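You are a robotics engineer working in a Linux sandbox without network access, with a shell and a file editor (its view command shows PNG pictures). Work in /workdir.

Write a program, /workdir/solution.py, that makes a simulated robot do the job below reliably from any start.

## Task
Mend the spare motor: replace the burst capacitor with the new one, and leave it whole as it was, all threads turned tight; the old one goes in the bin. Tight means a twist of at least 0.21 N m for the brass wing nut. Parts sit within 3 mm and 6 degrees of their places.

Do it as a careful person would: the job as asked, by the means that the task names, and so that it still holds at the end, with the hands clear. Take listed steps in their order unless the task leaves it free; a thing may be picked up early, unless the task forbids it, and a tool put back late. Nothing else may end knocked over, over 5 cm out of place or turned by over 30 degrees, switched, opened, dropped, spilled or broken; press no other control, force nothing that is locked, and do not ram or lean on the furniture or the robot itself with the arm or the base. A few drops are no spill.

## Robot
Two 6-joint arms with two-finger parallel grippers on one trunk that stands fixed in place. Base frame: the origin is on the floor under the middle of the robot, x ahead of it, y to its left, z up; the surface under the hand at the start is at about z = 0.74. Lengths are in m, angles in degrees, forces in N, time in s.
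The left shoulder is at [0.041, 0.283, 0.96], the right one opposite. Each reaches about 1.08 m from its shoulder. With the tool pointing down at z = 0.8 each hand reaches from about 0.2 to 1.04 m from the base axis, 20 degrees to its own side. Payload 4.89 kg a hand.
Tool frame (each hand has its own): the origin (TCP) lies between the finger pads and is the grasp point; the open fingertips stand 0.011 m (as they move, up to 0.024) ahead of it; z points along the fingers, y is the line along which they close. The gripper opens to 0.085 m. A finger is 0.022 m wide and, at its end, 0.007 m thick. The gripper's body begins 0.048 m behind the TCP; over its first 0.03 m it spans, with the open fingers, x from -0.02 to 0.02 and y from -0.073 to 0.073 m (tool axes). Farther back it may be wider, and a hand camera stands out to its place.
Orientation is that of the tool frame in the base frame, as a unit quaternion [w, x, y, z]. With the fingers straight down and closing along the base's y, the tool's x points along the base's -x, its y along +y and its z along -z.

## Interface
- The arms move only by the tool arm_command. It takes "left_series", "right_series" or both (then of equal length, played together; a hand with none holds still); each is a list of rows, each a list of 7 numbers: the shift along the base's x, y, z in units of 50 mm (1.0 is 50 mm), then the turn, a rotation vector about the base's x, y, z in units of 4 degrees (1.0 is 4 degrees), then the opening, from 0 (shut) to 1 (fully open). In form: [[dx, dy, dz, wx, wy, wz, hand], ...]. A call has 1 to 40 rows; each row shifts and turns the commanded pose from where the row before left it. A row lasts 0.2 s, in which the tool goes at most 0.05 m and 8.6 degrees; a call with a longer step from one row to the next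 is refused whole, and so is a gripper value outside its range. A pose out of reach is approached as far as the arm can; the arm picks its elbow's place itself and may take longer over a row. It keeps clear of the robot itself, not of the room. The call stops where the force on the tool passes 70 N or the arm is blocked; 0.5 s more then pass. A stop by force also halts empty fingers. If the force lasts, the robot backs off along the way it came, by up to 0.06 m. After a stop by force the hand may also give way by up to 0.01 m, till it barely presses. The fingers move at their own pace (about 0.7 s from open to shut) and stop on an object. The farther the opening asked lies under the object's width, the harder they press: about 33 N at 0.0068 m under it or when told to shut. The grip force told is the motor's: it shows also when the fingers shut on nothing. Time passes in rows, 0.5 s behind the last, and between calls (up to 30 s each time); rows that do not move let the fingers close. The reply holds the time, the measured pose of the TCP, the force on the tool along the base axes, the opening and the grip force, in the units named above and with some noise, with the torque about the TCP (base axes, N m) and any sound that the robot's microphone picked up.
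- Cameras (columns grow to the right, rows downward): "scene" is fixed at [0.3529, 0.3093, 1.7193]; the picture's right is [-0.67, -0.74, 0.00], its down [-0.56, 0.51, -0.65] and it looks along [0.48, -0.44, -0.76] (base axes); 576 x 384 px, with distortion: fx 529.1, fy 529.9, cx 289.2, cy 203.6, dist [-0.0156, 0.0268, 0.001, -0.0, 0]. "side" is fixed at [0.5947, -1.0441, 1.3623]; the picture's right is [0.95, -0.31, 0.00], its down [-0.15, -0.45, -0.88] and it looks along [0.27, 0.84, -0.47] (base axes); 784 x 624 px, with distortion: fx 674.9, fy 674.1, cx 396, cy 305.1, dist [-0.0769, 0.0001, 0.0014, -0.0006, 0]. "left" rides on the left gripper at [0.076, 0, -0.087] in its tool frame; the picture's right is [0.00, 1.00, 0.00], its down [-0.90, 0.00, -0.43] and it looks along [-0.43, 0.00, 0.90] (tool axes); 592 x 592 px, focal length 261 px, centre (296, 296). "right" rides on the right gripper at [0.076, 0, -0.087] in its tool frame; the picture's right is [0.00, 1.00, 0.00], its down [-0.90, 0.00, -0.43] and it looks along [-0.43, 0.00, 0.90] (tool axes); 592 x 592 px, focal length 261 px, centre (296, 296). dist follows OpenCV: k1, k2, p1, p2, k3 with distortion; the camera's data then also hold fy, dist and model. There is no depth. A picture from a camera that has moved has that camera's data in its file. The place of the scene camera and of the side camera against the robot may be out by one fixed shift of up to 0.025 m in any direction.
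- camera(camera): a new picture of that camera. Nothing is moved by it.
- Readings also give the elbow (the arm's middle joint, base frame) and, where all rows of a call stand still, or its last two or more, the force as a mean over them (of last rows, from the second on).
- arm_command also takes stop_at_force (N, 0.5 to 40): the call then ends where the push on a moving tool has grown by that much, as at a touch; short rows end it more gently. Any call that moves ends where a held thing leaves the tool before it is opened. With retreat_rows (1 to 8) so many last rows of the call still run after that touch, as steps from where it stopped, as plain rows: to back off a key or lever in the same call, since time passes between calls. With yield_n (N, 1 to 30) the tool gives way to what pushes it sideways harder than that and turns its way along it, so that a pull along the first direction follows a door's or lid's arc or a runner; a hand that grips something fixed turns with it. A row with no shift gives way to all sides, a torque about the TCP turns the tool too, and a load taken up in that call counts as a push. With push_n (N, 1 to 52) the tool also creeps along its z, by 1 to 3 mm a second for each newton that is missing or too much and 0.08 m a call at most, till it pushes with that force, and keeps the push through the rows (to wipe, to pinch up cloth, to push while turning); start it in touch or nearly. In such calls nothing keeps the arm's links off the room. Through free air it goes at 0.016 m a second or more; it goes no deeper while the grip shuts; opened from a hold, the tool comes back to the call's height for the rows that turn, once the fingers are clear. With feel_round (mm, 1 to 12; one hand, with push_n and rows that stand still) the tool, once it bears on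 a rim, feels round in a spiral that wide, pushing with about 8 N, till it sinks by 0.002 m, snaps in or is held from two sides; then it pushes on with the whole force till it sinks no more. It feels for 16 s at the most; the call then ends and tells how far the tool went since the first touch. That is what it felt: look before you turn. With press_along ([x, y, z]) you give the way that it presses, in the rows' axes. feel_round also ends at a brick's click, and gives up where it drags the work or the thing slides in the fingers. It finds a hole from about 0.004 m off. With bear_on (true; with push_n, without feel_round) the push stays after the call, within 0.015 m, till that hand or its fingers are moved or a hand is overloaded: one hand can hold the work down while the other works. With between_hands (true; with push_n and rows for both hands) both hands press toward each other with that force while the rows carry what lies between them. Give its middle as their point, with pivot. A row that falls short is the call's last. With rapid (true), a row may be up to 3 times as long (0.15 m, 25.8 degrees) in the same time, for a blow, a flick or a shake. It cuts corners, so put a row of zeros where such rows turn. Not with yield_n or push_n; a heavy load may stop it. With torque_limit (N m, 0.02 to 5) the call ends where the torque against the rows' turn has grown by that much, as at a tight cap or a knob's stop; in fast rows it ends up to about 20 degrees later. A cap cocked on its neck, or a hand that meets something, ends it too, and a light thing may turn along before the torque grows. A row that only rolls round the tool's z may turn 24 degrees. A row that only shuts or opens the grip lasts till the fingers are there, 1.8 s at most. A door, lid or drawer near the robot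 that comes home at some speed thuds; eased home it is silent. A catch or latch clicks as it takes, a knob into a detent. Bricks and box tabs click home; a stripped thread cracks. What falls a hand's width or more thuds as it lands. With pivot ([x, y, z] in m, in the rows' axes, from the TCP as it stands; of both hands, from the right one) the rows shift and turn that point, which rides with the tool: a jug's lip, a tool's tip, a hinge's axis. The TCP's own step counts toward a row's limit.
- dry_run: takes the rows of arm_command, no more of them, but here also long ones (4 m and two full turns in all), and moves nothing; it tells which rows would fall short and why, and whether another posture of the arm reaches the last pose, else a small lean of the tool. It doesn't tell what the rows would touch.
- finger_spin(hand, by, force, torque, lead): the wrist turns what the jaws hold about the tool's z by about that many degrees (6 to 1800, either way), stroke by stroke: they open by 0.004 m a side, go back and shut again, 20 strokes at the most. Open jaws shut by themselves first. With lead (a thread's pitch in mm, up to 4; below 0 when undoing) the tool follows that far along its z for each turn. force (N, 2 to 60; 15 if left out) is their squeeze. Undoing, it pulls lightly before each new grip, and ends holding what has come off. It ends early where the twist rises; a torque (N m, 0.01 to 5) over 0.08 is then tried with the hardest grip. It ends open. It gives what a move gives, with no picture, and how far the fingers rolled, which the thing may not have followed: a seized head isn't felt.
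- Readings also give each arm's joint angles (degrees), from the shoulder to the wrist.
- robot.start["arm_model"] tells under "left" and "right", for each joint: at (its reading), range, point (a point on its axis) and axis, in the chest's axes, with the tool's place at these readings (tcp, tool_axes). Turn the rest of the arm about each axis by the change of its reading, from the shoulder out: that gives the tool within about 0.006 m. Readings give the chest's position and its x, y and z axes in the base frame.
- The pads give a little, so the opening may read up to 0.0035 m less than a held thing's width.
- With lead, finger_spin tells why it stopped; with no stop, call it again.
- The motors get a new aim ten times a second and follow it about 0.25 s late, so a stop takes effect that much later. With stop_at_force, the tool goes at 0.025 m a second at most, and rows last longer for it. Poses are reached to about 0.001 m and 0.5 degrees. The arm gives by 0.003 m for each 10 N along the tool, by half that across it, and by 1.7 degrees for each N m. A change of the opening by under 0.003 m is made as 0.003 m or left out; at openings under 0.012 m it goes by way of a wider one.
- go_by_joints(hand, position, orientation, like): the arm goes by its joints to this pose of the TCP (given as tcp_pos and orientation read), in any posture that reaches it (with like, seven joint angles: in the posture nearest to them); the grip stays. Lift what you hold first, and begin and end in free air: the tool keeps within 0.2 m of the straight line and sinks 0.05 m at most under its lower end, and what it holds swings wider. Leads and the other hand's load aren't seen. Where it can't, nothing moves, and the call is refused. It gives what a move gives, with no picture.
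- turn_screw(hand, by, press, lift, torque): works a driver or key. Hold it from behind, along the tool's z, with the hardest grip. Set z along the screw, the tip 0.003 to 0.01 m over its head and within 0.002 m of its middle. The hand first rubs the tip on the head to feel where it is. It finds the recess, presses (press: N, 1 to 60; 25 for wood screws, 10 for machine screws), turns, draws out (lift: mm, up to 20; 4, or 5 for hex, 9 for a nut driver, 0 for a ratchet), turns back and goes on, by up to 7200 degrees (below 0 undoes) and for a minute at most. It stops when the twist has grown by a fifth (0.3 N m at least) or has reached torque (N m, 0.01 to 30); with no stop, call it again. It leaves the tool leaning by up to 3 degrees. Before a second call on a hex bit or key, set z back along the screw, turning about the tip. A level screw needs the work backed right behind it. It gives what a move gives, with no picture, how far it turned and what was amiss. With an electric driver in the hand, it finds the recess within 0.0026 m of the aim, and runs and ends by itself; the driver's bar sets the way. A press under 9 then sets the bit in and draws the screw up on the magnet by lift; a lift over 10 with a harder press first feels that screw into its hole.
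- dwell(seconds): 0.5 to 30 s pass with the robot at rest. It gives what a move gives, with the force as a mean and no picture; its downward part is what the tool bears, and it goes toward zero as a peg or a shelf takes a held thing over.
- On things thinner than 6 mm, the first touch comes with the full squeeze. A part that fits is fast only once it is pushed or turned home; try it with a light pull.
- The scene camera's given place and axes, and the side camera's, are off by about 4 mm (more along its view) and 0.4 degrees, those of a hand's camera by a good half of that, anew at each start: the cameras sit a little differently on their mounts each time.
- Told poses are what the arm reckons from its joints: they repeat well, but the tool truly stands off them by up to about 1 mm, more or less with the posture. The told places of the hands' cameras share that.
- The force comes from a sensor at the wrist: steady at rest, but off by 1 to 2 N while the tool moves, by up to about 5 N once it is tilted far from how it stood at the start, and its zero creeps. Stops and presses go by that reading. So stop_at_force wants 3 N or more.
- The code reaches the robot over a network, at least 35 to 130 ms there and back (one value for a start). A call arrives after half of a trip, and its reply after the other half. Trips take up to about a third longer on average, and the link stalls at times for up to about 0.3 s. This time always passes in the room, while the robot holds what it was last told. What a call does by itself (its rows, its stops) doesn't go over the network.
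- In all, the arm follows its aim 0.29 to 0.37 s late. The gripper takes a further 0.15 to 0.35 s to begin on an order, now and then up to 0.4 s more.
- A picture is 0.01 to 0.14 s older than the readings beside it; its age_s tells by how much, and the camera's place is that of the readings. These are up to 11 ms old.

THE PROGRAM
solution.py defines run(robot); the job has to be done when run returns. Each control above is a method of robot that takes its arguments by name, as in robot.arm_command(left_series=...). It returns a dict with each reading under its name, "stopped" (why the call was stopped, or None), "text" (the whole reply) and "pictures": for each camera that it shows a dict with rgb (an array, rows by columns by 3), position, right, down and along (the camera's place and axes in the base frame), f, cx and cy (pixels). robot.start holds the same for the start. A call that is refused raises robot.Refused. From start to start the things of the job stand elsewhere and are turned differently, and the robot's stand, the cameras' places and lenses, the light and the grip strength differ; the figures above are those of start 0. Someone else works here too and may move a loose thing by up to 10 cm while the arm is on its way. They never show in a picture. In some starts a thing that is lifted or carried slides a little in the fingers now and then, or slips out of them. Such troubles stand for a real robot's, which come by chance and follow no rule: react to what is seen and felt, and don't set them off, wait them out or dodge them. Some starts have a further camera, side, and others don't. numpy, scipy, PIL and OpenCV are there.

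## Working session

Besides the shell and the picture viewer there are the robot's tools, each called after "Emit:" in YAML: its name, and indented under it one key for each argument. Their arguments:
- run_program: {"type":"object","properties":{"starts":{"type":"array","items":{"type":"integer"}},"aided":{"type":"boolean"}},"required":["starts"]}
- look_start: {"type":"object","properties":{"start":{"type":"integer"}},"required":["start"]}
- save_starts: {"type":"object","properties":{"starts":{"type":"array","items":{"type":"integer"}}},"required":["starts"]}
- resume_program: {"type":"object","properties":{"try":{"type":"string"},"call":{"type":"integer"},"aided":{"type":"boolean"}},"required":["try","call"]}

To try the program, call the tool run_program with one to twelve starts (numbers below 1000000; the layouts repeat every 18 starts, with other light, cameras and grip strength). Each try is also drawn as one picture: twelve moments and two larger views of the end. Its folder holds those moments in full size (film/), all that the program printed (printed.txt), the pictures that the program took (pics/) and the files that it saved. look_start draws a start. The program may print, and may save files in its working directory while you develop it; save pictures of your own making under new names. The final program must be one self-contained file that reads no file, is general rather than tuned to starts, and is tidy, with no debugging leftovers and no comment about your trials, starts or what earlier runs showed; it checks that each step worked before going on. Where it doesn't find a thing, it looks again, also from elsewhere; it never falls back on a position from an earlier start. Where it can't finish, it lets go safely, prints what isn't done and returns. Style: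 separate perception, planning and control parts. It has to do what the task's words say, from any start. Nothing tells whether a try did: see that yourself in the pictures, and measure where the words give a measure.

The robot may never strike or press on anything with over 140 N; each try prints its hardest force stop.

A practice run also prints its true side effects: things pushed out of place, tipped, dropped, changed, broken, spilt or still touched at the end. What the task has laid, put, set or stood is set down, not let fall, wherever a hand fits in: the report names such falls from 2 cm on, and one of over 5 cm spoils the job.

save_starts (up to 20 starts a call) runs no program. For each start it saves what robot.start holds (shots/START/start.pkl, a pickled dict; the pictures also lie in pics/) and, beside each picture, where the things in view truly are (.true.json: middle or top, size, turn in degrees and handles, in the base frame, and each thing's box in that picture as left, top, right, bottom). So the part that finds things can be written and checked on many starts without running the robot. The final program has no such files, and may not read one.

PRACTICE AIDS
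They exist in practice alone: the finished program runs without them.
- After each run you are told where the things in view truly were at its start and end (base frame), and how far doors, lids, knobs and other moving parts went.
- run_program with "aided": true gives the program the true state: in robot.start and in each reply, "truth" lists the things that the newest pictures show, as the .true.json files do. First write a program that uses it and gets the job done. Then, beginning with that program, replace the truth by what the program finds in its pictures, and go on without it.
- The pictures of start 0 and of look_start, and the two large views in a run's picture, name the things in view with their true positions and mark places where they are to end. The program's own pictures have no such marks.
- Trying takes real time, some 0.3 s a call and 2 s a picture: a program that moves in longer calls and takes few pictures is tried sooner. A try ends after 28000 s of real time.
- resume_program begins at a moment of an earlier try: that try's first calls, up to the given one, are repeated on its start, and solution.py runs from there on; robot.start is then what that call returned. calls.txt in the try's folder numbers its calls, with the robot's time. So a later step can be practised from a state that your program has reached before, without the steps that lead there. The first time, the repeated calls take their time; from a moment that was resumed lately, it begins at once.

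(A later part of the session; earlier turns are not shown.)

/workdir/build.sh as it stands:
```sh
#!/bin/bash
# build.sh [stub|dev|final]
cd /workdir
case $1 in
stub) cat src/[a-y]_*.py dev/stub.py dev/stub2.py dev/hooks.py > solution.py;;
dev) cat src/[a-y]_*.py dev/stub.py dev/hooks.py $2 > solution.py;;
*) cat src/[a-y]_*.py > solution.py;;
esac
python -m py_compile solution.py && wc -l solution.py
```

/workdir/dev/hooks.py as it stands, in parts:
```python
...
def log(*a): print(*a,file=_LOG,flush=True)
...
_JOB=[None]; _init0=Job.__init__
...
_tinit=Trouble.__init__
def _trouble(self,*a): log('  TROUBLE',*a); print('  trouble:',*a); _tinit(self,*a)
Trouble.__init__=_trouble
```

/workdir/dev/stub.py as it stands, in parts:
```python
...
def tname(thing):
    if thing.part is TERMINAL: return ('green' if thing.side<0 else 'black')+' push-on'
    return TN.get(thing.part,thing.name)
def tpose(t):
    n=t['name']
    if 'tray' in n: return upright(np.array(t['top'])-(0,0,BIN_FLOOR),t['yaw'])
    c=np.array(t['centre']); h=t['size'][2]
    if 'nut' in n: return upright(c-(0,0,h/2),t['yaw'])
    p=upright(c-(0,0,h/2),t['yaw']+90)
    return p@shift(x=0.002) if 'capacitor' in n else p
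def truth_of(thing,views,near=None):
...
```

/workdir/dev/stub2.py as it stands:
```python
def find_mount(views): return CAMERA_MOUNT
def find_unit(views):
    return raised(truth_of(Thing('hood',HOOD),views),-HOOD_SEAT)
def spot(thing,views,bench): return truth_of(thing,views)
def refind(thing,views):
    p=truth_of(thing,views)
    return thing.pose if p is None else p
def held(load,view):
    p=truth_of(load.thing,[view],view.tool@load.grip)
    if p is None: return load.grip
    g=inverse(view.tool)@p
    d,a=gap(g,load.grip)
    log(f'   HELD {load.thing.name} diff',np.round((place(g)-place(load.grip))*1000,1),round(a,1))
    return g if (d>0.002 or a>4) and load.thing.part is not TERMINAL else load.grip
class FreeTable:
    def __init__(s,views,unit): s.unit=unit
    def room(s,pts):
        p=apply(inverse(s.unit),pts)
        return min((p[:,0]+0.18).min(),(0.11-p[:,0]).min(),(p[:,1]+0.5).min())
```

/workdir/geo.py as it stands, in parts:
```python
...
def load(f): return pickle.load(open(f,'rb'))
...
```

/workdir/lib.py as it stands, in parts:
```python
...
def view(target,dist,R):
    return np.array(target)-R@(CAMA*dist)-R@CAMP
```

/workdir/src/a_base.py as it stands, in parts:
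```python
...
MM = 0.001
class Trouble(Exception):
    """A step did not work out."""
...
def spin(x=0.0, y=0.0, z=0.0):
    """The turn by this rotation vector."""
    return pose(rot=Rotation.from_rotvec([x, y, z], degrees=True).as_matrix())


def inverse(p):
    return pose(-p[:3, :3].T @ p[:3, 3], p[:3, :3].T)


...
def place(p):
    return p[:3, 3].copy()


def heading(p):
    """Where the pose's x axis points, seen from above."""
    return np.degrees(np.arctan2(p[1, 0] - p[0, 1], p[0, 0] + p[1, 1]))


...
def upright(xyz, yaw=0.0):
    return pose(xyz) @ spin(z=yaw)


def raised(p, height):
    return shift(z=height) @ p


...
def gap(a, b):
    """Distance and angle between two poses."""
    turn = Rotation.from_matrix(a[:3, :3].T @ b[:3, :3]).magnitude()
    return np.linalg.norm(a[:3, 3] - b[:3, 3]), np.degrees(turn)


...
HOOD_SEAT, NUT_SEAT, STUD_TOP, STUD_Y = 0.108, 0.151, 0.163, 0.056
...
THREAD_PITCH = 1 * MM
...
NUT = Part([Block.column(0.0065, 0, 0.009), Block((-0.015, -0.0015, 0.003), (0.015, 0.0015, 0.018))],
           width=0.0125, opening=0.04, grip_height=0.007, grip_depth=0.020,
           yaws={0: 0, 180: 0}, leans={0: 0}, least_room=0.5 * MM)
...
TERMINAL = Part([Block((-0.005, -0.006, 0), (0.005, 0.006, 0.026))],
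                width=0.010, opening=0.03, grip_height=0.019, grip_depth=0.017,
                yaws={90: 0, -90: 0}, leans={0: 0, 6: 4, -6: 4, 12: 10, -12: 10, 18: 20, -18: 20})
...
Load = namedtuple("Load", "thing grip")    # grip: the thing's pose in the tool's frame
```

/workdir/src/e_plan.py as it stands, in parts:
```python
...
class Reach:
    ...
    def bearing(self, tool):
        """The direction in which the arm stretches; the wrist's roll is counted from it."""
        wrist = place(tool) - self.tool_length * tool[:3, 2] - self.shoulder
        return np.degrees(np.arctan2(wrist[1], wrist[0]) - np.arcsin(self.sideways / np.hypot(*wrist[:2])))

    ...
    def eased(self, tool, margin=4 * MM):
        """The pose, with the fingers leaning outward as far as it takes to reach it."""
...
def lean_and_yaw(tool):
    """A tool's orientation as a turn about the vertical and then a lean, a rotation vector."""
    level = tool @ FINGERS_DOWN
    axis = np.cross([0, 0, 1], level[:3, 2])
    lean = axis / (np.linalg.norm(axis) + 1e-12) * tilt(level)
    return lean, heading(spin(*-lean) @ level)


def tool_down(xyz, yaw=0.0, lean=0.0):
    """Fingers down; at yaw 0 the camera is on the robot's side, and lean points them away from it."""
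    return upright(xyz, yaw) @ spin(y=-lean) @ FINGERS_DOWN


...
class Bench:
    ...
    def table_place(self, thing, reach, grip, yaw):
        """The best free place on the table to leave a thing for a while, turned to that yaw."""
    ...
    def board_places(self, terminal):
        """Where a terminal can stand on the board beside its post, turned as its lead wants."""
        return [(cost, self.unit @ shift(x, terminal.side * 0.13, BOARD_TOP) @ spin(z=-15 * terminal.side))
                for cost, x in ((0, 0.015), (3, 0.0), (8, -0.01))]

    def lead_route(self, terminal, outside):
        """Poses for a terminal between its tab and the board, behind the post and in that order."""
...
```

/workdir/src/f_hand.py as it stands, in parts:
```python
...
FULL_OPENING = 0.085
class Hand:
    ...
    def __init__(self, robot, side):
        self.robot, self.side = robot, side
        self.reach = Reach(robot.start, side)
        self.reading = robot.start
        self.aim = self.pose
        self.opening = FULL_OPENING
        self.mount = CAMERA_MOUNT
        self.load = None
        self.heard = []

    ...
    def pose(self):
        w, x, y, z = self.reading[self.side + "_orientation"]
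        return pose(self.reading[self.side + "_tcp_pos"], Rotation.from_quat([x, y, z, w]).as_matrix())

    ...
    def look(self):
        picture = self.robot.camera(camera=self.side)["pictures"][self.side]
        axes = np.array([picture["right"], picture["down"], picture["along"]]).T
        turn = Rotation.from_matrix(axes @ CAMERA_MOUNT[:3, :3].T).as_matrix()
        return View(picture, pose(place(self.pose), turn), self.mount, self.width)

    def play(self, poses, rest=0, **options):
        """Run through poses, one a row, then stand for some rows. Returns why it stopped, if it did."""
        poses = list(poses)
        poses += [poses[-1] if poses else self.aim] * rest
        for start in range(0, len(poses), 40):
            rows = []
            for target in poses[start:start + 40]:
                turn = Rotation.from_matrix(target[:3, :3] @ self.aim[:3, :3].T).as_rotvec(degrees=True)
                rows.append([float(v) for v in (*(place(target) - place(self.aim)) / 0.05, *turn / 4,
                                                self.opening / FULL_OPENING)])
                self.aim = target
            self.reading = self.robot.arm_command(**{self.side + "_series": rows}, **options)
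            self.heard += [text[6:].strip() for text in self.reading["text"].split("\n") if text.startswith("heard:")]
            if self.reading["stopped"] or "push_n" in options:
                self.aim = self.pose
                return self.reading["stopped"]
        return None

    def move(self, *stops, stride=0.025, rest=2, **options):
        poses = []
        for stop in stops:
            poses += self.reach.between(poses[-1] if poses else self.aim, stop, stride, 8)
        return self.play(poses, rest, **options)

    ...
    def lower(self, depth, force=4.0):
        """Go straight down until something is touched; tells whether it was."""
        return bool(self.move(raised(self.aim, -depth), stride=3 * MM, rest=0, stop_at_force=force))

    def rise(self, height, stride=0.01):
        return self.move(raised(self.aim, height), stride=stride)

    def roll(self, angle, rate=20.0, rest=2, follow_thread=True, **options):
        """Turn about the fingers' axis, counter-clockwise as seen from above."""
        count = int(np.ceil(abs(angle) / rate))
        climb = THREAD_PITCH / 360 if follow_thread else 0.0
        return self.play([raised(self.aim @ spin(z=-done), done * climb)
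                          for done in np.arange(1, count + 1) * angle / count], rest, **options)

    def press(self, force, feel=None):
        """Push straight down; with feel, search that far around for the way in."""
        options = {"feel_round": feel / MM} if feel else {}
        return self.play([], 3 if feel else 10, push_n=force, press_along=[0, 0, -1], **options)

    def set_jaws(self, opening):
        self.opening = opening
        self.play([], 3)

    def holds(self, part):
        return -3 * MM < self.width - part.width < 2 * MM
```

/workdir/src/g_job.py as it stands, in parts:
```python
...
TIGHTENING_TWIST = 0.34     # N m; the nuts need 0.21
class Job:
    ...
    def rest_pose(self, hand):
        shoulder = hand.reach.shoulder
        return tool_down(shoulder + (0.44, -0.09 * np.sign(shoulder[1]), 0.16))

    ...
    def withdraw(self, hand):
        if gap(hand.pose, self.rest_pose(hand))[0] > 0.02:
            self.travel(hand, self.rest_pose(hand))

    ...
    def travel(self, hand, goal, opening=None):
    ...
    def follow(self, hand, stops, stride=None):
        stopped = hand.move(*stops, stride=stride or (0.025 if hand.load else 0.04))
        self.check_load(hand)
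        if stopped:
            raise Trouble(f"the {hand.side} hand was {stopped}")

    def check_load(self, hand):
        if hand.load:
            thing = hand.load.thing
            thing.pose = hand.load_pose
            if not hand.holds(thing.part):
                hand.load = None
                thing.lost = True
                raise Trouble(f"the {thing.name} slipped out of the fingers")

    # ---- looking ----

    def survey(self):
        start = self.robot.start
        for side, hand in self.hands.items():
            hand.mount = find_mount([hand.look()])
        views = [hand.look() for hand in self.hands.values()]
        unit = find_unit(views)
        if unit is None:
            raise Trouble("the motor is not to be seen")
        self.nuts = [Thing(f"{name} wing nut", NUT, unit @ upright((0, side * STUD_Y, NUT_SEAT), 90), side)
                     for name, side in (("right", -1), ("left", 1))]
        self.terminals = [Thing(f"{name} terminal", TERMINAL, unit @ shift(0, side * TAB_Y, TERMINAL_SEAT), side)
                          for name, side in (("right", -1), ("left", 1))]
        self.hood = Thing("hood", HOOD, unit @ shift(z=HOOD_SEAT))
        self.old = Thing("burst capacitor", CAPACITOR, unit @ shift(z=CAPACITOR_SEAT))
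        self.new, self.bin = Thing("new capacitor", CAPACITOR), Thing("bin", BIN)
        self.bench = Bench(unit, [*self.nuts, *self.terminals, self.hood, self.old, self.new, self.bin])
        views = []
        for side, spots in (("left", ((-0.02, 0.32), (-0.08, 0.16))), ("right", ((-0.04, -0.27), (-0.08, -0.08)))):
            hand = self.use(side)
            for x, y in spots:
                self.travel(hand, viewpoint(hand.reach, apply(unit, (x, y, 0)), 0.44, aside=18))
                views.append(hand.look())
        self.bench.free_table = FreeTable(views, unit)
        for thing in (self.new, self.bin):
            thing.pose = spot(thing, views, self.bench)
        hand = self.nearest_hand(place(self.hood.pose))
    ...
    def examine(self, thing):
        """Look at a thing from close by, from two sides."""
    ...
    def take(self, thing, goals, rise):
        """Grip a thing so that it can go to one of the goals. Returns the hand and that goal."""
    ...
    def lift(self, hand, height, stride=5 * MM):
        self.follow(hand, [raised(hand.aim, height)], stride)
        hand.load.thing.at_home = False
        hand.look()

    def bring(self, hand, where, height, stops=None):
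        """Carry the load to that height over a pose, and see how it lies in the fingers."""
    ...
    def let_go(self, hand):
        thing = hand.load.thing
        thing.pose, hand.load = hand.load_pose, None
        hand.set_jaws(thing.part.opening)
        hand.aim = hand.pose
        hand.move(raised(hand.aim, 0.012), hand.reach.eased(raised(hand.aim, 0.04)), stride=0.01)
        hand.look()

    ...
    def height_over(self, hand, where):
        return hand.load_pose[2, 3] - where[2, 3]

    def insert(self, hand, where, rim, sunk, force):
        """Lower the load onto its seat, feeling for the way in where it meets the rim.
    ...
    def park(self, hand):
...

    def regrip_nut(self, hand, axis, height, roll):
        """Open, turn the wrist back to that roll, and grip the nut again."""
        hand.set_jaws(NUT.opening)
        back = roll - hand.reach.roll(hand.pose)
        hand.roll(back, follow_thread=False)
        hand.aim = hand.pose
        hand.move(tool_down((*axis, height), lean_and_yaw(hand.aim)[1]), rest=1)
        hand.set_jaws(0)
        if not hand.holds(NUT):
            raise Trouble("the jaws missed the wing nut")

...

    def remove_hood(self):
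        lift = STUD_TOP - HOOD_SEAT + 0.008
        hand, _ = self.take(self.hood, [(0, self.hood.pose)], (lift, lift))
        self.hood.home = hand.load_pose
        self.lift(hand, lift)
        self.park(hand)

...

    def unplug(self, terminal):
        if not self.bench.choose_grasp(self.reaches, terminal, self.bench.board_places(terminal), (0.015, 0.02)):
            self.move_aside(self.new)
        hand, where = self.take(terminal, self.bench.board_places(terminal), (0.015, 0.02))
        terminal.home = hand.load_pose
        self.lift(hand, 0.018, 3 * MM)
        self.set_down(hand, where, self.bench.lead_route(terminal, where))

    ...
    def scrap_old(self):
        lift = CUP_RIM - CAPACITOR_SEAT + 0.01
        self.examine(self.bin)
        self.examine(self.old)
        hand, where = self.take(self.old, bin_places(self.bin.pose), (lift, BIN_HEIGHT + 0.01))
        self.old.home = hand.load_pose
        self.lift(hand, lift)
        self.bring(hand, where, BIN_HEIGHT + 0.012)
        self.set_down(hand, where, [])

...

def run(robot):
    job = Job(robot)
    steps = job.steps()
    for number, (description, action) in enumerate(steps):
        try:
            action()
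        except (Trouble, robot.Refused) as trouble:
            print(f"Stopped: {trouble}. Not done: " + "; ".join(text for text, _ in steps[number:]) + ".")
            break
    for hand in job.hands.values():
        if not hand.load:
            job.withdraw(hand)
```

```bash
cd /workdir; python - <<'E'
s=open('src/f_hand.py').read()
a=s.index('    def play('); b=s.index('    def move(')
s=s[:a]+'''    def play(self, steps, rest=0, **options):
        """Run through steps, one a row, then stand for some rows. Returns why it stopped, if it did.

        A step is a pose for the hand or an opening for the jaws.
        """
        steps = list(steps) + [None] * rest
        for start in range(0, len(steps), 40):
            rows = [self._row(step) for step in steps[start:start + 40]]
            self.reading = self.robot.arm_command(**{self.side + "_series": rows}, **options)
            self.heard += [text[6:].strip() for text in self.reading["text"].split("\\n") if text.startswith("heard:")]
            if self.reading["stopped"] or "push_n" in options:
                self.aim = self.pose
                return self.reading["stopped"]
        return None

    def _row(self, step):
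        before = self.aim
        if isinstance(step, np.ndarray):
            self.aim = step
        elif step is not None:
            self.opening = step
        turn = Rotation.from_matrix(self.aim[:3, :3] @ before[:3, :3].T).as_rotvec(degrees=True)
        way = (place(self.aim) - place(before)) / 0.05
        return [float(value) for value in (*way, *turn / 4, self.opening / FULL_OPENING)]

'''+s[b:]
a=s.index('    def roll('); b=s.index('    def press(')
s=s[:a]+'''    def rolled(self, angle, rate=22.5, pitch=0.0):
        """The steps of a turn about the fingers' axis, counter-clockwise as seen from above."""
        count = int(np.ceil(abs(angle) / rate))
        return [raised(self.aim @ spin(z=-done), done * pitch / 360)
                for done in np.arange(1, count + 1) * angle / count]

'''+s[b:]
s=s.replace('''        self.opening = opening
        self.play([], 3)
''','''        self.play([opening], 1)
''')
open('src/f_hand.py','w').write(s)

s=open('src/g_job.py').read()
a=s.index('    def regrip_nut('); b=s.index('    def remove_hood(')
s=s[:a]+'''    def regrip_nut(self, hand, point, back):
        """Open, turn the wrist back, and grip the nut again with the TCP at that point."""
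        hand.play([NUT.opening, *hand.rolled(back)])
        hand.aim = hand.pose
        hand.play([tool_down(point, lean_and_yaw(hand.aim)[1]), None, 0.0], 1)
        if not hand.holds(NUT):
            raise Trouble("the jaws missed the wing nut")

    def remove_nut(self, nut):
        hand, _ = self.take(nut, [(0, nut.pose)], (6 * MM, 6 * MM))
        point = np.r_[place(nut.pose)[:2], hand.pose[2, 3]]
        for stroke in range(30):
            before = place(hand.pose)
            angle = 90 - hand.reach.roll(hand.pose) if stroke == 0 else 180
            hand.play(hand.rolled(angle, pitch=THREAD_PITCH), 1)
            point[2] += angle / 360 * THREAD_PITCH
            if stroke in (1, 2):
                point[:2] = (before + place(hand.pose))[:2] / 2
            if stroke >= 8:
                level = hand.pose[2, 3]
                hand.rise(3 * MM)
                if hand.pose[2, 3] - level > 2 * MM:
                    break
                hand.play([raised(hand.aim, -3 * MM)])
            self.regrip_nut(hand, point, -180)
        else:
            raise Trouble(f"the {nut.name} does not come off")
        nut.home = upright((*point[:2], nut.home[2, 3]))
        hand.load = Load(nut, inverse(hand.pose) @ upright(place(hand.load_pose), lean_and_yaw(hand.pose)[1]))
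        self.follow(hand, [hand.reach.eased(raised(hand.aim, 0.012), 2 * MM)], 4 * MM)
        nut.at_home = False
        hand.load = Load(nut, held(hand.load, hand.look()))
        self.park(hand)

    def fit_nut(self, nut):
        self.examine(nut)
        goals = [(abs(yaw) / 90, nut.home @ spin(z=yaw)) for yaw in range(-120, 121, 30)]
        hand, _ = self.take(nut, goals, (0.02, 0.008))
        self.lift(hand, 0.02)
        yaw = hand.reach.bearing(tool_down(place(nut.home))) + 100
        seat = nut.home @ spin(z=yaw - lean_and_yaw(nut.home @ inverse(hand.load.grip))[1])
        rim = STUD_TOP - NUT_SEAT
        self.bring(hand, seat, rim + 4 * MM)
        self.insert(hand, seat, rim, rim - 3.5 * MM, 4)
        hand.press(5)
        point = np.r_[place(hand.load_pose)[:2], hand.pose[2, 3]]
        for stroke in range(30):
            before = place(hand.pose)
            push = {"push_n": 5} if stroke < 2 else {}
            stopped = hand.play(hand.rolled(-180, 15, THREAD_PITCH), 1, torque_limit=0.12, **push)
            if stopped:
                break
            if stroke in (0, 1):
                point[:2] = (before + place(hand.pose))[:2] / 2
            point[2] = (point[2] - THREAD_PITCH / 2 + hand.pose[2, 3]) / 2
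            self.regrip_nut(hand, point, 180)
        if self.height_over(hand, seat) > 2 * MM:
            raise Trouble(f"the {nut.name} does not run down")
        twists = [0.0]
        while np.mean(twists[-2:]) < TIGHTENING_TWIST:
            if hand.reach.roll(hand.pose) < -165:
                raise Trouble(f"the {nut.name} does not get tight")
            hand.play(hand.rolled(-3), 1)
            twists.append(abs(hand.twist))
        self.let_go(hand)
        nut.at_home = True

'''+s[b:]
s=s.replace('''            print(f"Stopped: {trouble}.''','''            after_trouble(job)
            print(f"Stopped: {trouble}.''')
open('src/g_job.py','w').write(s)
open('dev/hooks.py','a').write('''def after_trouble(job):
    for hand in job.hands.values():
        if gap(hand.pose,job.rest_pose(hand))[0]>0.03:
            v=hand.look(); log('TRUTH',[(t['name'],t.get('centre'),t.get('yaw'),t.get('tilt')) for t in v.truth])
            hand.aim=hand.pose; hand.opening=max(hand.opening,0.085 if not hand.load else 0); hand.play([],8); hand.move(hand.reach.eased(raised(hand.aim,0.08)))
            v=hand.look(); log('TRUTH',[(t['name'],t.get('centre'),t.get('yaw'),t.get('tilt')) for t in v.truth])
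''')
E
./build.sh stub
```

```text
1253 solution.py
```

Emit:
run_program:
  starts: [2,11,0,17,8,5]
  aided: true

```text
start 2: the program ran to its end; ended at 320 s after 145 calls; force stops 0; side effects: none; picture: runs/016_start2/film.png
truly, at the start (base frame, m): new capacitor middle [0.748, -0.175, 0.789], turned -61.0 degrees; green terminal hood middle [0.755, 0.0, 0.881], turned -90.0 degrees; brass wing nut middle [0.755, 0.056, 0.9], turned -90.0 degrees; brass wing nut middle [0.755, -0.056, 0.9], turned -90.0 degrees; burst capacitor middle [0.753, 0.0, 0.813], turned -90.0 degrees; scrap tray top [0.809, 0.324, 0.744], turned -87.0 degrees; green motor lead middle [0.81, -0.055, 0.829]
truly, at the end (base frame, m): new capacitor middle [0.748, -0.175, 0.789], turned -61.0 degrees; green terminal hood middle [0.755, 0.0, 0.881], turned -90.0 degrees; brass wing nut middle [0.647, 0.135, 0.749], turned 2.0 degrees; brass wing nut middle [0.644, -0.135, 0.749], turned 179.0 degrees; burst capacitor middle [0.753, 0.0, 0.813], turned -90.0 degrees; scrap tray top [0.809, 0.324, 0.744], turned -87.0 degrees
  trouble: the left wing nut slipped out of the fingers
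Stopped: the left wing nut slipped out of the fingers. Not done: take off the left wing nut; take off the hood; pull the right terminal; pull the left terminal; put the burst capacitor in the bin; seat the new capacitor; push on the right terminal; push on the left terminal; put the hood back; tighten the right wing nut; tighten the left wing nut.

start 11: the program ran to its end; ended at 998 s after 468 calls; force stops 0; side effects: none; picture: runs/016_start11/film.png
truly, at the start (base frame, m): new capacitor middle [0.731, 0.032, 0.789], turned 160.0 degrees; green terminal hood middle [0.855, 0.0, 0.881], turned -90.0 degrees; brass wing nut middle [0.855, 0.056, 0.9], turned -90.0 degrees; brass wing nut middle [0.855, -0.056, 0.9], turned -90.0 degrees; burst capacitor middle [0.853, 0.0, 0.813], turned -90.0 degrees; scrap tray top [0.928, 0.32, 0.744], turned -111.0 degrees
truly, at the end (base frame, m): new capacitor middle [0.853, 0.0, 0.813], turned -90.0 degrees; green terminal hood middle [0.856, 0.001, 0.881], turned -90.0 degrees; brass wing nut middle [0.855, 0.056, 0.9], turned 55.0 degrees; brass wing nut middle [0.855, -0.056, 0.9], turned -81.0 degrees; burst capacitor middle [0.927, 0.32, 0.793], turned -90.0 degrees; scrap tray top [0.928, 0.32, 0.744], turned -111.0 degrees

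start 0: the program ran to its end; ended at 986 s after 459 calls; force stops 0; side effects: none; picture: runs/016_start0/film.png
truly, at the start (base frame, m): new capacitor middle [0.775, -0.314, 0.789], turned -133.0 degrees; green terminal hood middle [0.855, -0.1, 0.881], turned -90.0 degrees; brass wing nut middle [0.855, -0.044, 0.9], turned -90.0 degrees; brass wing nut middle [0.855, -0.156, 0.9], turned -90.0 degrees; burst capacitor middle [0.853, -0.1, 0.813], turned -90.0 degrees; scrap tray top [0.88, 0.193, 0.744], turned -54.0 degrees; green motor lead middle [0.91, -0.155, 0.829]
truly, at the end (base frame, m): new capacitor middle [0.853, -0.101, 0.813], turned -90.0 degrees; green terminal hood middle [0.855, -0.1, 0.881], turned -90.0 degrees; brass wing nut middle [0.855, -0.156, 0.9], turned -89.0 degrees; brass wing nut middle [0.855, -0.044, 0.9], turned -85.0 degrees; burst capacitor middle [0.878, 0.191, 0.793], turned -45.0 degrees; scrap tray top [0.88, 0.193, 0.744], turned -54.0 degrees

start 17: the program ran to its end; ended at 899 s after 402 calls; force stops 0; side effects: none; picture: runs/016_start17/film.png
truly, at the start (base frame, m): new capacitor middle [0.855, -0.218, 0.789], turned -103.0 degrees; green terminal hood middle [0.855, 0.05, 0.881], turned -90.0 degrees; brass wing nut middle [0.855, 0.106, 0.9], turned -90.0 degrees; brass wing nut middle [0.855, -0.006, 0.9], turned -90.0 degrees; burst capacitor middle [0.853, 0.05, 0.813], turned -90.0 degrees; scrap tray top [0.868, 0.364, 0.744], turned -96.0 degrees
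truly, at the end (base frame, m): new capacitor middle [0.853, 0.05, 0.813], turned -90.0 degrees; green terminal hood middle [0.856, 0.05, 0.881], turned -90.0 degrees; brass wing nut middle [0.745, 0.185, 0.749], turned -7.0 degrees; brass wing nut middle [0.855, -0.006, 0.9], turned -74.0 degrees; burst capacitor middle [0.866, 0.364, 0.793], turned -90.0 degrees; scrap tray top [0.868, 0.364, 0.744], turned -96.0 degrees
  trouble: the left wing nut slipped out of the fingers
Stopped: the left wing nut slipped out of the fingers. Not done: tighten the left wing nut.

start 8: the program ran to its end; ended at 707 s after 343 calls; force stops 0; side effects: none; picture: runs/016_start8/film.png
truly, at the start (base frame, m): new capacitor middle [0.662, -0.042, 0.789], turned -46.0 degrees; green terminal hood middle [0.755, -0.1, 0.881], turned -90.0 degrees; brass wing nut middle [0.755, -0.044, 0.9], turned -90.0 degrees; brass wing nut middle [0.755, -0.156, 0.9], turned -90.0 degrees; burst capacitor middle [0.753, -0.1, 0.813], turned -90.0 degrees; scrap tray top [0.841, 0.245, 0.744], turned -112.0 degrees
truly, at the end (base frame, m): new capacitor middle [0.753, -0.1, 0.813], turned -90.0 degrees; green terminal hood middle [0.755, -0.1, 0.881], turned -90.0 degrees; black push-on terminal middle [0.755, -0.088, 0.866], turned -90.0 degrees; green push-on terminal middle [0.755, -0.112, 0.866], turned -90.0 degrees; brass wing nut middle [0.654, 0.095, 0.749], turned 179.0 degrees; brass wing nut middle [0.645, -0.235, 0.749], turned -155.0 degrees; burst capacitor middle [0.838, 0.245, 0.793], turned -90.0 degrees; scrap tray top [0.841, 0.245, 0.744], turned -112.0 degrees
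  trouble: the right wing nut slipped out of the fingers
Stopped: the right wing nut slipped out of the fingers. Not done: tighten the right wing nut; tighten the left wing nut.

start 5: the program ran to its end; ended at 1027 s after 474 calls; force stops 0; side effects: none; picture: runs/016_start5/film.png
truly, at the start (base frame, m): new capacitor middle [0.866, -0.261, 0.789], turned -113.0 degrees; green terminal hood middle [0.805, 0.0, 0.881], turned -90.0 degrees; brass wing nut middle [0.805, 0.056, 0.9], turned -90.0 degrees; brass wing nut middle [0.805, -0.056, 0.9], turned -90.0 degrees; burst capacitor middle [0.803, 0.0, 0.813], turned -90.0 degrees; scrap tray top [0.937, 0.271, 0.744], turned -113.0 degrees
truly, at the end (base frame, m): new capacitor middle [0.803, 0.0, 0.813], turned -89.0 degrees; green terminal hood middle [0.805, 0.0, 0.881], turned -90.0 degrees; brass wing nut middle [0.805, 0.056, 0.9], turned 53.0 degrees; brass wing nut middle [0.805, -0.056, 0.9], turned -85.0 degrees; burst capacitor middle [0.935, 0.271, 0.793], turned -90.0 degrees; scrap tray top [0.937, 0.271, 0.744], turned -113.0 degrees
```

```bash
cd /workdir; for s in 2 17 8; do echo == $s; grep -B6 -A3 TROUBLE runs/016_start$s/log.txt | cut -c1-260; done; grep -h HELD runs/016_*/log.txt | awk '{l=$0; gsub(/[][]/," "); n=NF; if ($(n-1)^2+$(n-2)^2+$(n-3)^2>3.2 || $n>4) print l}'
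```

```text
== 2
302 l remove_nut p=[754.5  55.2 924.3] e=[-0.5  0.1 -0.4] yaw=71.9 lean=[-0.1  0.1] F=[-0.5, 0.3, -0.1] Mz=-0.01 w=12.8 g=36.0  
303 l remove_nut>rise p=[754.3  55.2 927.4] e=[-0.7  0.1 -0.3] yaw=71.8 lean=[0.  0.2] F=[-0.8, 0.0, -0.7] Mz=-0.01 w=12.8 g=35.6  
305 l remove_nut>follow p=[754.6  55.2 938.6] e=[-0.4  0.1 -1.1] yaw=71.8 lean=[0.  0.2] F=[-0.1, -0.2, -0.5] Mz=-0.01 w=12.8 g=35.4  
  LOOK 019_l_remove_nut left wing nut [([0.755, 0.056, 0.92], 73.0, 0), ([0.644, -0.135, 0.749], 179.0, 0)]
   HELD left wing nut diff [-0.8 -0.3  0.3] 1.2
310 l remove_nut>park>set_down>bring>travel>follow p=[644.8 134.6 779.8] e=[-0.1 -0.2  0.5] yaw=0.2 lean=[-0.1  0.1] F=[-0.6, 0.3, 0.3] Mz=-0.01 w=3.2 g=30.5  
  TROUBLE the left wing nut slipped out of the fingers
  LOOK 020_l_ None []
TRUTH [('new capacitor', [0.748, -0.175, 0.789], -61.0, 0), ('green terminal hood', [0.755, 0.0, 0.881], -90.0, 0), ('brass wing nut', [0.637, 0.135, 0.751], 0.0, 44), ('brass wing nut', [0.644, -0.135, 0.749], 179.0, 0), ('burst capacitor', [0.753, 0.0, 0.813
314 l  p=[644.8 134.5 779.8] e=[ 0.  -0.1  0. ] yaw=0.2 lean=[-0.   0.1] F=[-0.4, -0.1, 0.4] Mz=-0.01 w=85.3 g=0.0  
== 17
884 l fit_nut>take>settle p=[745.8 184.6 766.9] e=[-0.2 -0.4 -0.1] yaw=2.1 lean=[-0.   0.1] F=[-0.4, 0.3, -0.1] Mz=0.01 w=39.9 g=0.1  
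885 l fit_nut>take>set_jaws p=[745.7 184.6 766.9] e=[-0.3 -0.4 -0.1] yaw=2.1 lean=[-0.   0.1] F=[-0.4, 0.3, -0.3] Mz=0.01 w=12.8 g=37.8  
  LOOK 087_l_fit_nut-take left wing nut [([0.746, 0.185, 0.749], 2.0, 0), ([0.855, -0.006, 0.9], -74.0, 0)]
888 l fit_nut>lift>follow p=[745.9 184.7 786.9] e=[-0.1 -0.3 -0.1] yaw=2.1 lean=[-0.   0.1] F=[-0.5, 0.3, -1.3] Mz=0.0 w=12.8 g=38.1  
  LOOK 088_l_fit_nut-lift left wing nut [([0.745, 0.185, 0.769], 2.0, 0), ([0.855, -0.006, 0.9], -74.0, 0)]
890 l fit_nut>bring>travel>follow p=[746.  184.8 906.5] e=[0. 0. 0.] yaw=2.1 lean=[-0.   0.1] F=[-0.4, 0.3, -0.4] Mz=0.0 w=0.0 g=30.7  stopped in row 6 (left hand): the held thing left the tool; the commanded pose is now the measured one
  TROUBLE the left wing nut slipped out of the fingers
  LOOK 089_l_ None []
TRUTH [('new capacitor', [0.853, 0.05, 0.813], -90.0, 0), ('green terminal hood', [0.856, 0.05, 0.881], -90.0, 0), ('brass wing nut', [0.745, 0.185, 0.749], -7.0, 0), ('brass wing nut', [0.855, -0.006, 0.9], -74.0, 0), ('burst capacitor', [0.866, 0.364, 0.793]
893 l  p=[746.1 184.8 906.6] e=[0.1 0.  0.1] yaw=2.1 lean=[-0.   0.1] F=[-0.4, 0.0, -0.6] Mz=-0.01 w=84.8 g=0.2  
== 8
692 r fit_nut>take p=[ 645.1 -235.   767.4] e=[0.1 0.  0.4] yaw=-2.2 lean=[0.2 0.1] F=[-0.4, 0.4, -0.5] Mz=0.02 w=39.7 g=0.0  
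694 r fit_nut>take>set_jaws p=[ 645.1 -235.   767.4] e=[0.1 0.  0.4] yaw=-2.2 lean=[0.2 0.1] F=[-0.6, 0.4, -0.4] Mz=0.02 w=12.8 g=40.5  
  LOOK 080_r_fit_nut-take right wing nut [([0.654, 0.095, 0.749], 179.0, 0), ([0.645, -0.235, 0.749], 178.0, 0)]
697 r fit_nut>lift>follow p=[ 645.  -235.3  787. ] e=[ 0.  -0.3  0. ] yaw=-2.2 lean=[0.2 0.1] F=[-1.3, 0.6, -1.4] Mz=0.0 w=12.8 g=40.2  
  LOOK 081_r_fit_nut-lift right wing nut [([0.654, 0.095, 0.749], 179.0, 0), ([0.644, -0.235, 0.769], 178.0, 0)]
698 r fit_nut>bring>travel>follow p=[ 644.5 -234.9  877.5] e=[0. 0. 0.] yaw=-2.2 lean=[0.2 0.1] F=[-0.4, 0.3, -1.1] Mz=0.0 w=0.0 g=33.4  stopped in row 4 (right hand): the held thing left the tool; the commanded pose is now the measured one
  TROUBLE the right wing nut slipped out of the fingers
  LOOK 082_r_ None []
TRUTH [('new capacitor', [0.753, -0.1, 0.813], -90.0, 0), ('green terminal hood', [0.755, -0.1, 0.881], -90.0, 0), ('black push-on terminal', [0.755, -0.088, 0.866], -90.0, 0), ('green push-on terminal', [0.755, -0.112, 0.866], -90.0, 0), ('brass wing nut', [0
702 r  p=[ 644.5 -234.9  877.4] e=[ 0.   0.  -0.1] yaw=-2.2 lean=[0.2 0.2] F=[-0.4, 0.1, -1.1] Mz=0.0 w=85.3 g=0.1  
   HELD right terminal diff [-0.   1.2  1.5] 0.3
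   HELD right wing nut diff [ 0.5  0.7 -0.6] 9.9
   HELD right terminal diff [1.8 0.7 0.3] 0.4
   HELD left terminal diff [ 1.6 -1.6  1.3] 0.5
   HELD right terminal diff [1.3 1.  1.1] 0.5
```

```bash
cd /workdir; python - <<'E'
s=open('src/g_job.py').read()
a=s.index('    def check_load('); b=s.index('    # ---- looking')
s=s[:a]+'''    def check_load(self, hand):
        if hand.load:
            thing = hand.load.thing
            thing.pose = hand.load_pose
            if hand.width < 1.5 * MM:
                hand.load = None
                raise Trouble(f"the {thing.name} slipped out of the fingers")
            if not hand.holds(thing.part) and not hand.askew:
                hand.askew = True
                raise Trouble(f"the {thing.name} slid in the fingers")

    def recover(self):
        """Get both hands empty and into free air, setting down what they hold."""
        for hand in self.hands.values():
            hand.aim = hand.pose
            if hand.load and hand.load.thing.at_home:
                self.let_go(hand)
            elif hand.load:
                hand.look()
                thing = hand.load.thing
                if thing.part is TERMINAL:
                    where = self.bench.board_places(thing)[0][1]
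                    self.follow(hand, [hand.reach.eased(p @ inverse(hand.load.grip)) for p in self.bench.lead_route(thing, where)] + [raised(where @ inverse(hand.load.grip), 0.02)])
                else:
                    where = self.bench.table_place(thing, hand.reach, hand.load.grip, heading(hand.load_pose))
                    self.travel(hand, raised(where @ inverse(hand.load.grip), 0.025))
                hand.lower(0.04)
                self.let_go(hand)
            elif hand.opening == 0:
                hand.look()
                hand.set_jaws(0.04)
                hand.move(hand.reach.eased(raised(hand.aim, 0.04)))
                hand.look()
            hand.askew = False

'''+s[b:]
s=s.replace('''    def remove_nut(self, nut):
''','''    def remove_nut(self, nut):
        if not nut.at_home:
            return self.examine(nut)
''').replace('''    def remove_hood(self):
''','''    def remove_hood(self):
        if not self.hood.at_home:
            self.examine(self.hood)
''').replace('''        self.hood.home = hand.load_pose
''','''        if self.hood.at_home:
            self.hood.home = hand.load_pose
''').replace('''        terminal.home = hand.load_pose
''','''        if terminal.at_home:
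            terminal.home = hand.load_pose
''').replace('''        self.old.home = hand.load_pose
''','''        if self.old.at_home:
            self.old.home = hand.load_pose
''').replace('''    def unplug(self, terminal):
''','''    def unplug(self, terminal):
        if not terminal.at_home:
            self.examine(terminal)
''').replace('''        self.follow(hand, [raised(hand.aim, height)], stride)
        hand.load.thing.at_home = False
''','''        hand.load.thing.at_home = False
        self.follow(hand, [raised(hand.aim, height)], stride)
''').replace('''        self.follow(hand, [hand.reach.eased(raised(hand.aim, 0.012), 2 * MM)], 4 * MM)
        nut.at_home = False
''','''        nut.at_home = False
        self.follow(hand, [hand.reach.eased(raised(hand.aim, 0.012), 2 * MM)], 4 * MM)
''')
a=s.index('def run(')
s=s[:a]+'''def run(robot):
    job = Job(robot)
    steps = job.steps()
    for number, (description, action) in enumerate(steps):
        for attempt in range(4):
            try:
                if attempt:
                    job.recover()
                action()
                break
            except (Trouble, robot.Refused) as trouble:
                reason = trouble
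        else:
            print(f"Stopped: {reason}. Not done: " + "; ".join(text for text, _ in steps[number:number + 1]) + ".")
            break
    for hand in job.hands.values():
        if not hand.load:
            job.withdraw(hand)
'''
open('src/g_job.py','w').write(s)
s=open('src/f_hand.py').read()
s=s.replace("        self.load = None\n","        self.load, self.askew = None, False\n")
open('src/f_hand.py','w').write(s)
s=open('dev/stub2.py').read()
s=s.replace('''    p=truth_of(thing,views)
    return thing.pose if p is None else p''','''    p=truth_of(thing,views)
    if p is not None:
        t=[t for v in views for t in v.truth if tname(thing) in t['name'] and 'leaflet' not in t['name'] and gap(tpose(t),p)[0]<1e-6][0]
        if gap(p,thing.pose)[0]>0.008 or t.get('tilt',0)>15: print('  found',thing.name,t.get('centre',t.get('top')),t['yaw'],'tilt',t.get('tilt'),'expected',np.round(place(thing.pose),3))
        if t.get('tilt',0)>25: raise Trouble('it lies')
    return thing.pose if p is None else p''')
s=s.replace("    return g if","    if d>0.003 or a>12: print('  held',load.thing.name,np.round((place(g)-place(load.grip))*1000,1),round(a),[t['tilt'] for t in view.truth if tname(load.thing) in t['name']])\n    return g if")
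open('dev/stub2.py','w').write(s)
s=open('dev/hooks.py').read()
s=s[:s.index('def after_trouble')].replace("print('  trouble:',*a)","print('  trouble:',*a,max(h.reading['time'] for h in _JOB[0].hands.values()))")
open('dev/hooks.py','w').write(s)
E
./build.sh stub
```

```text
1292 solution.py
```

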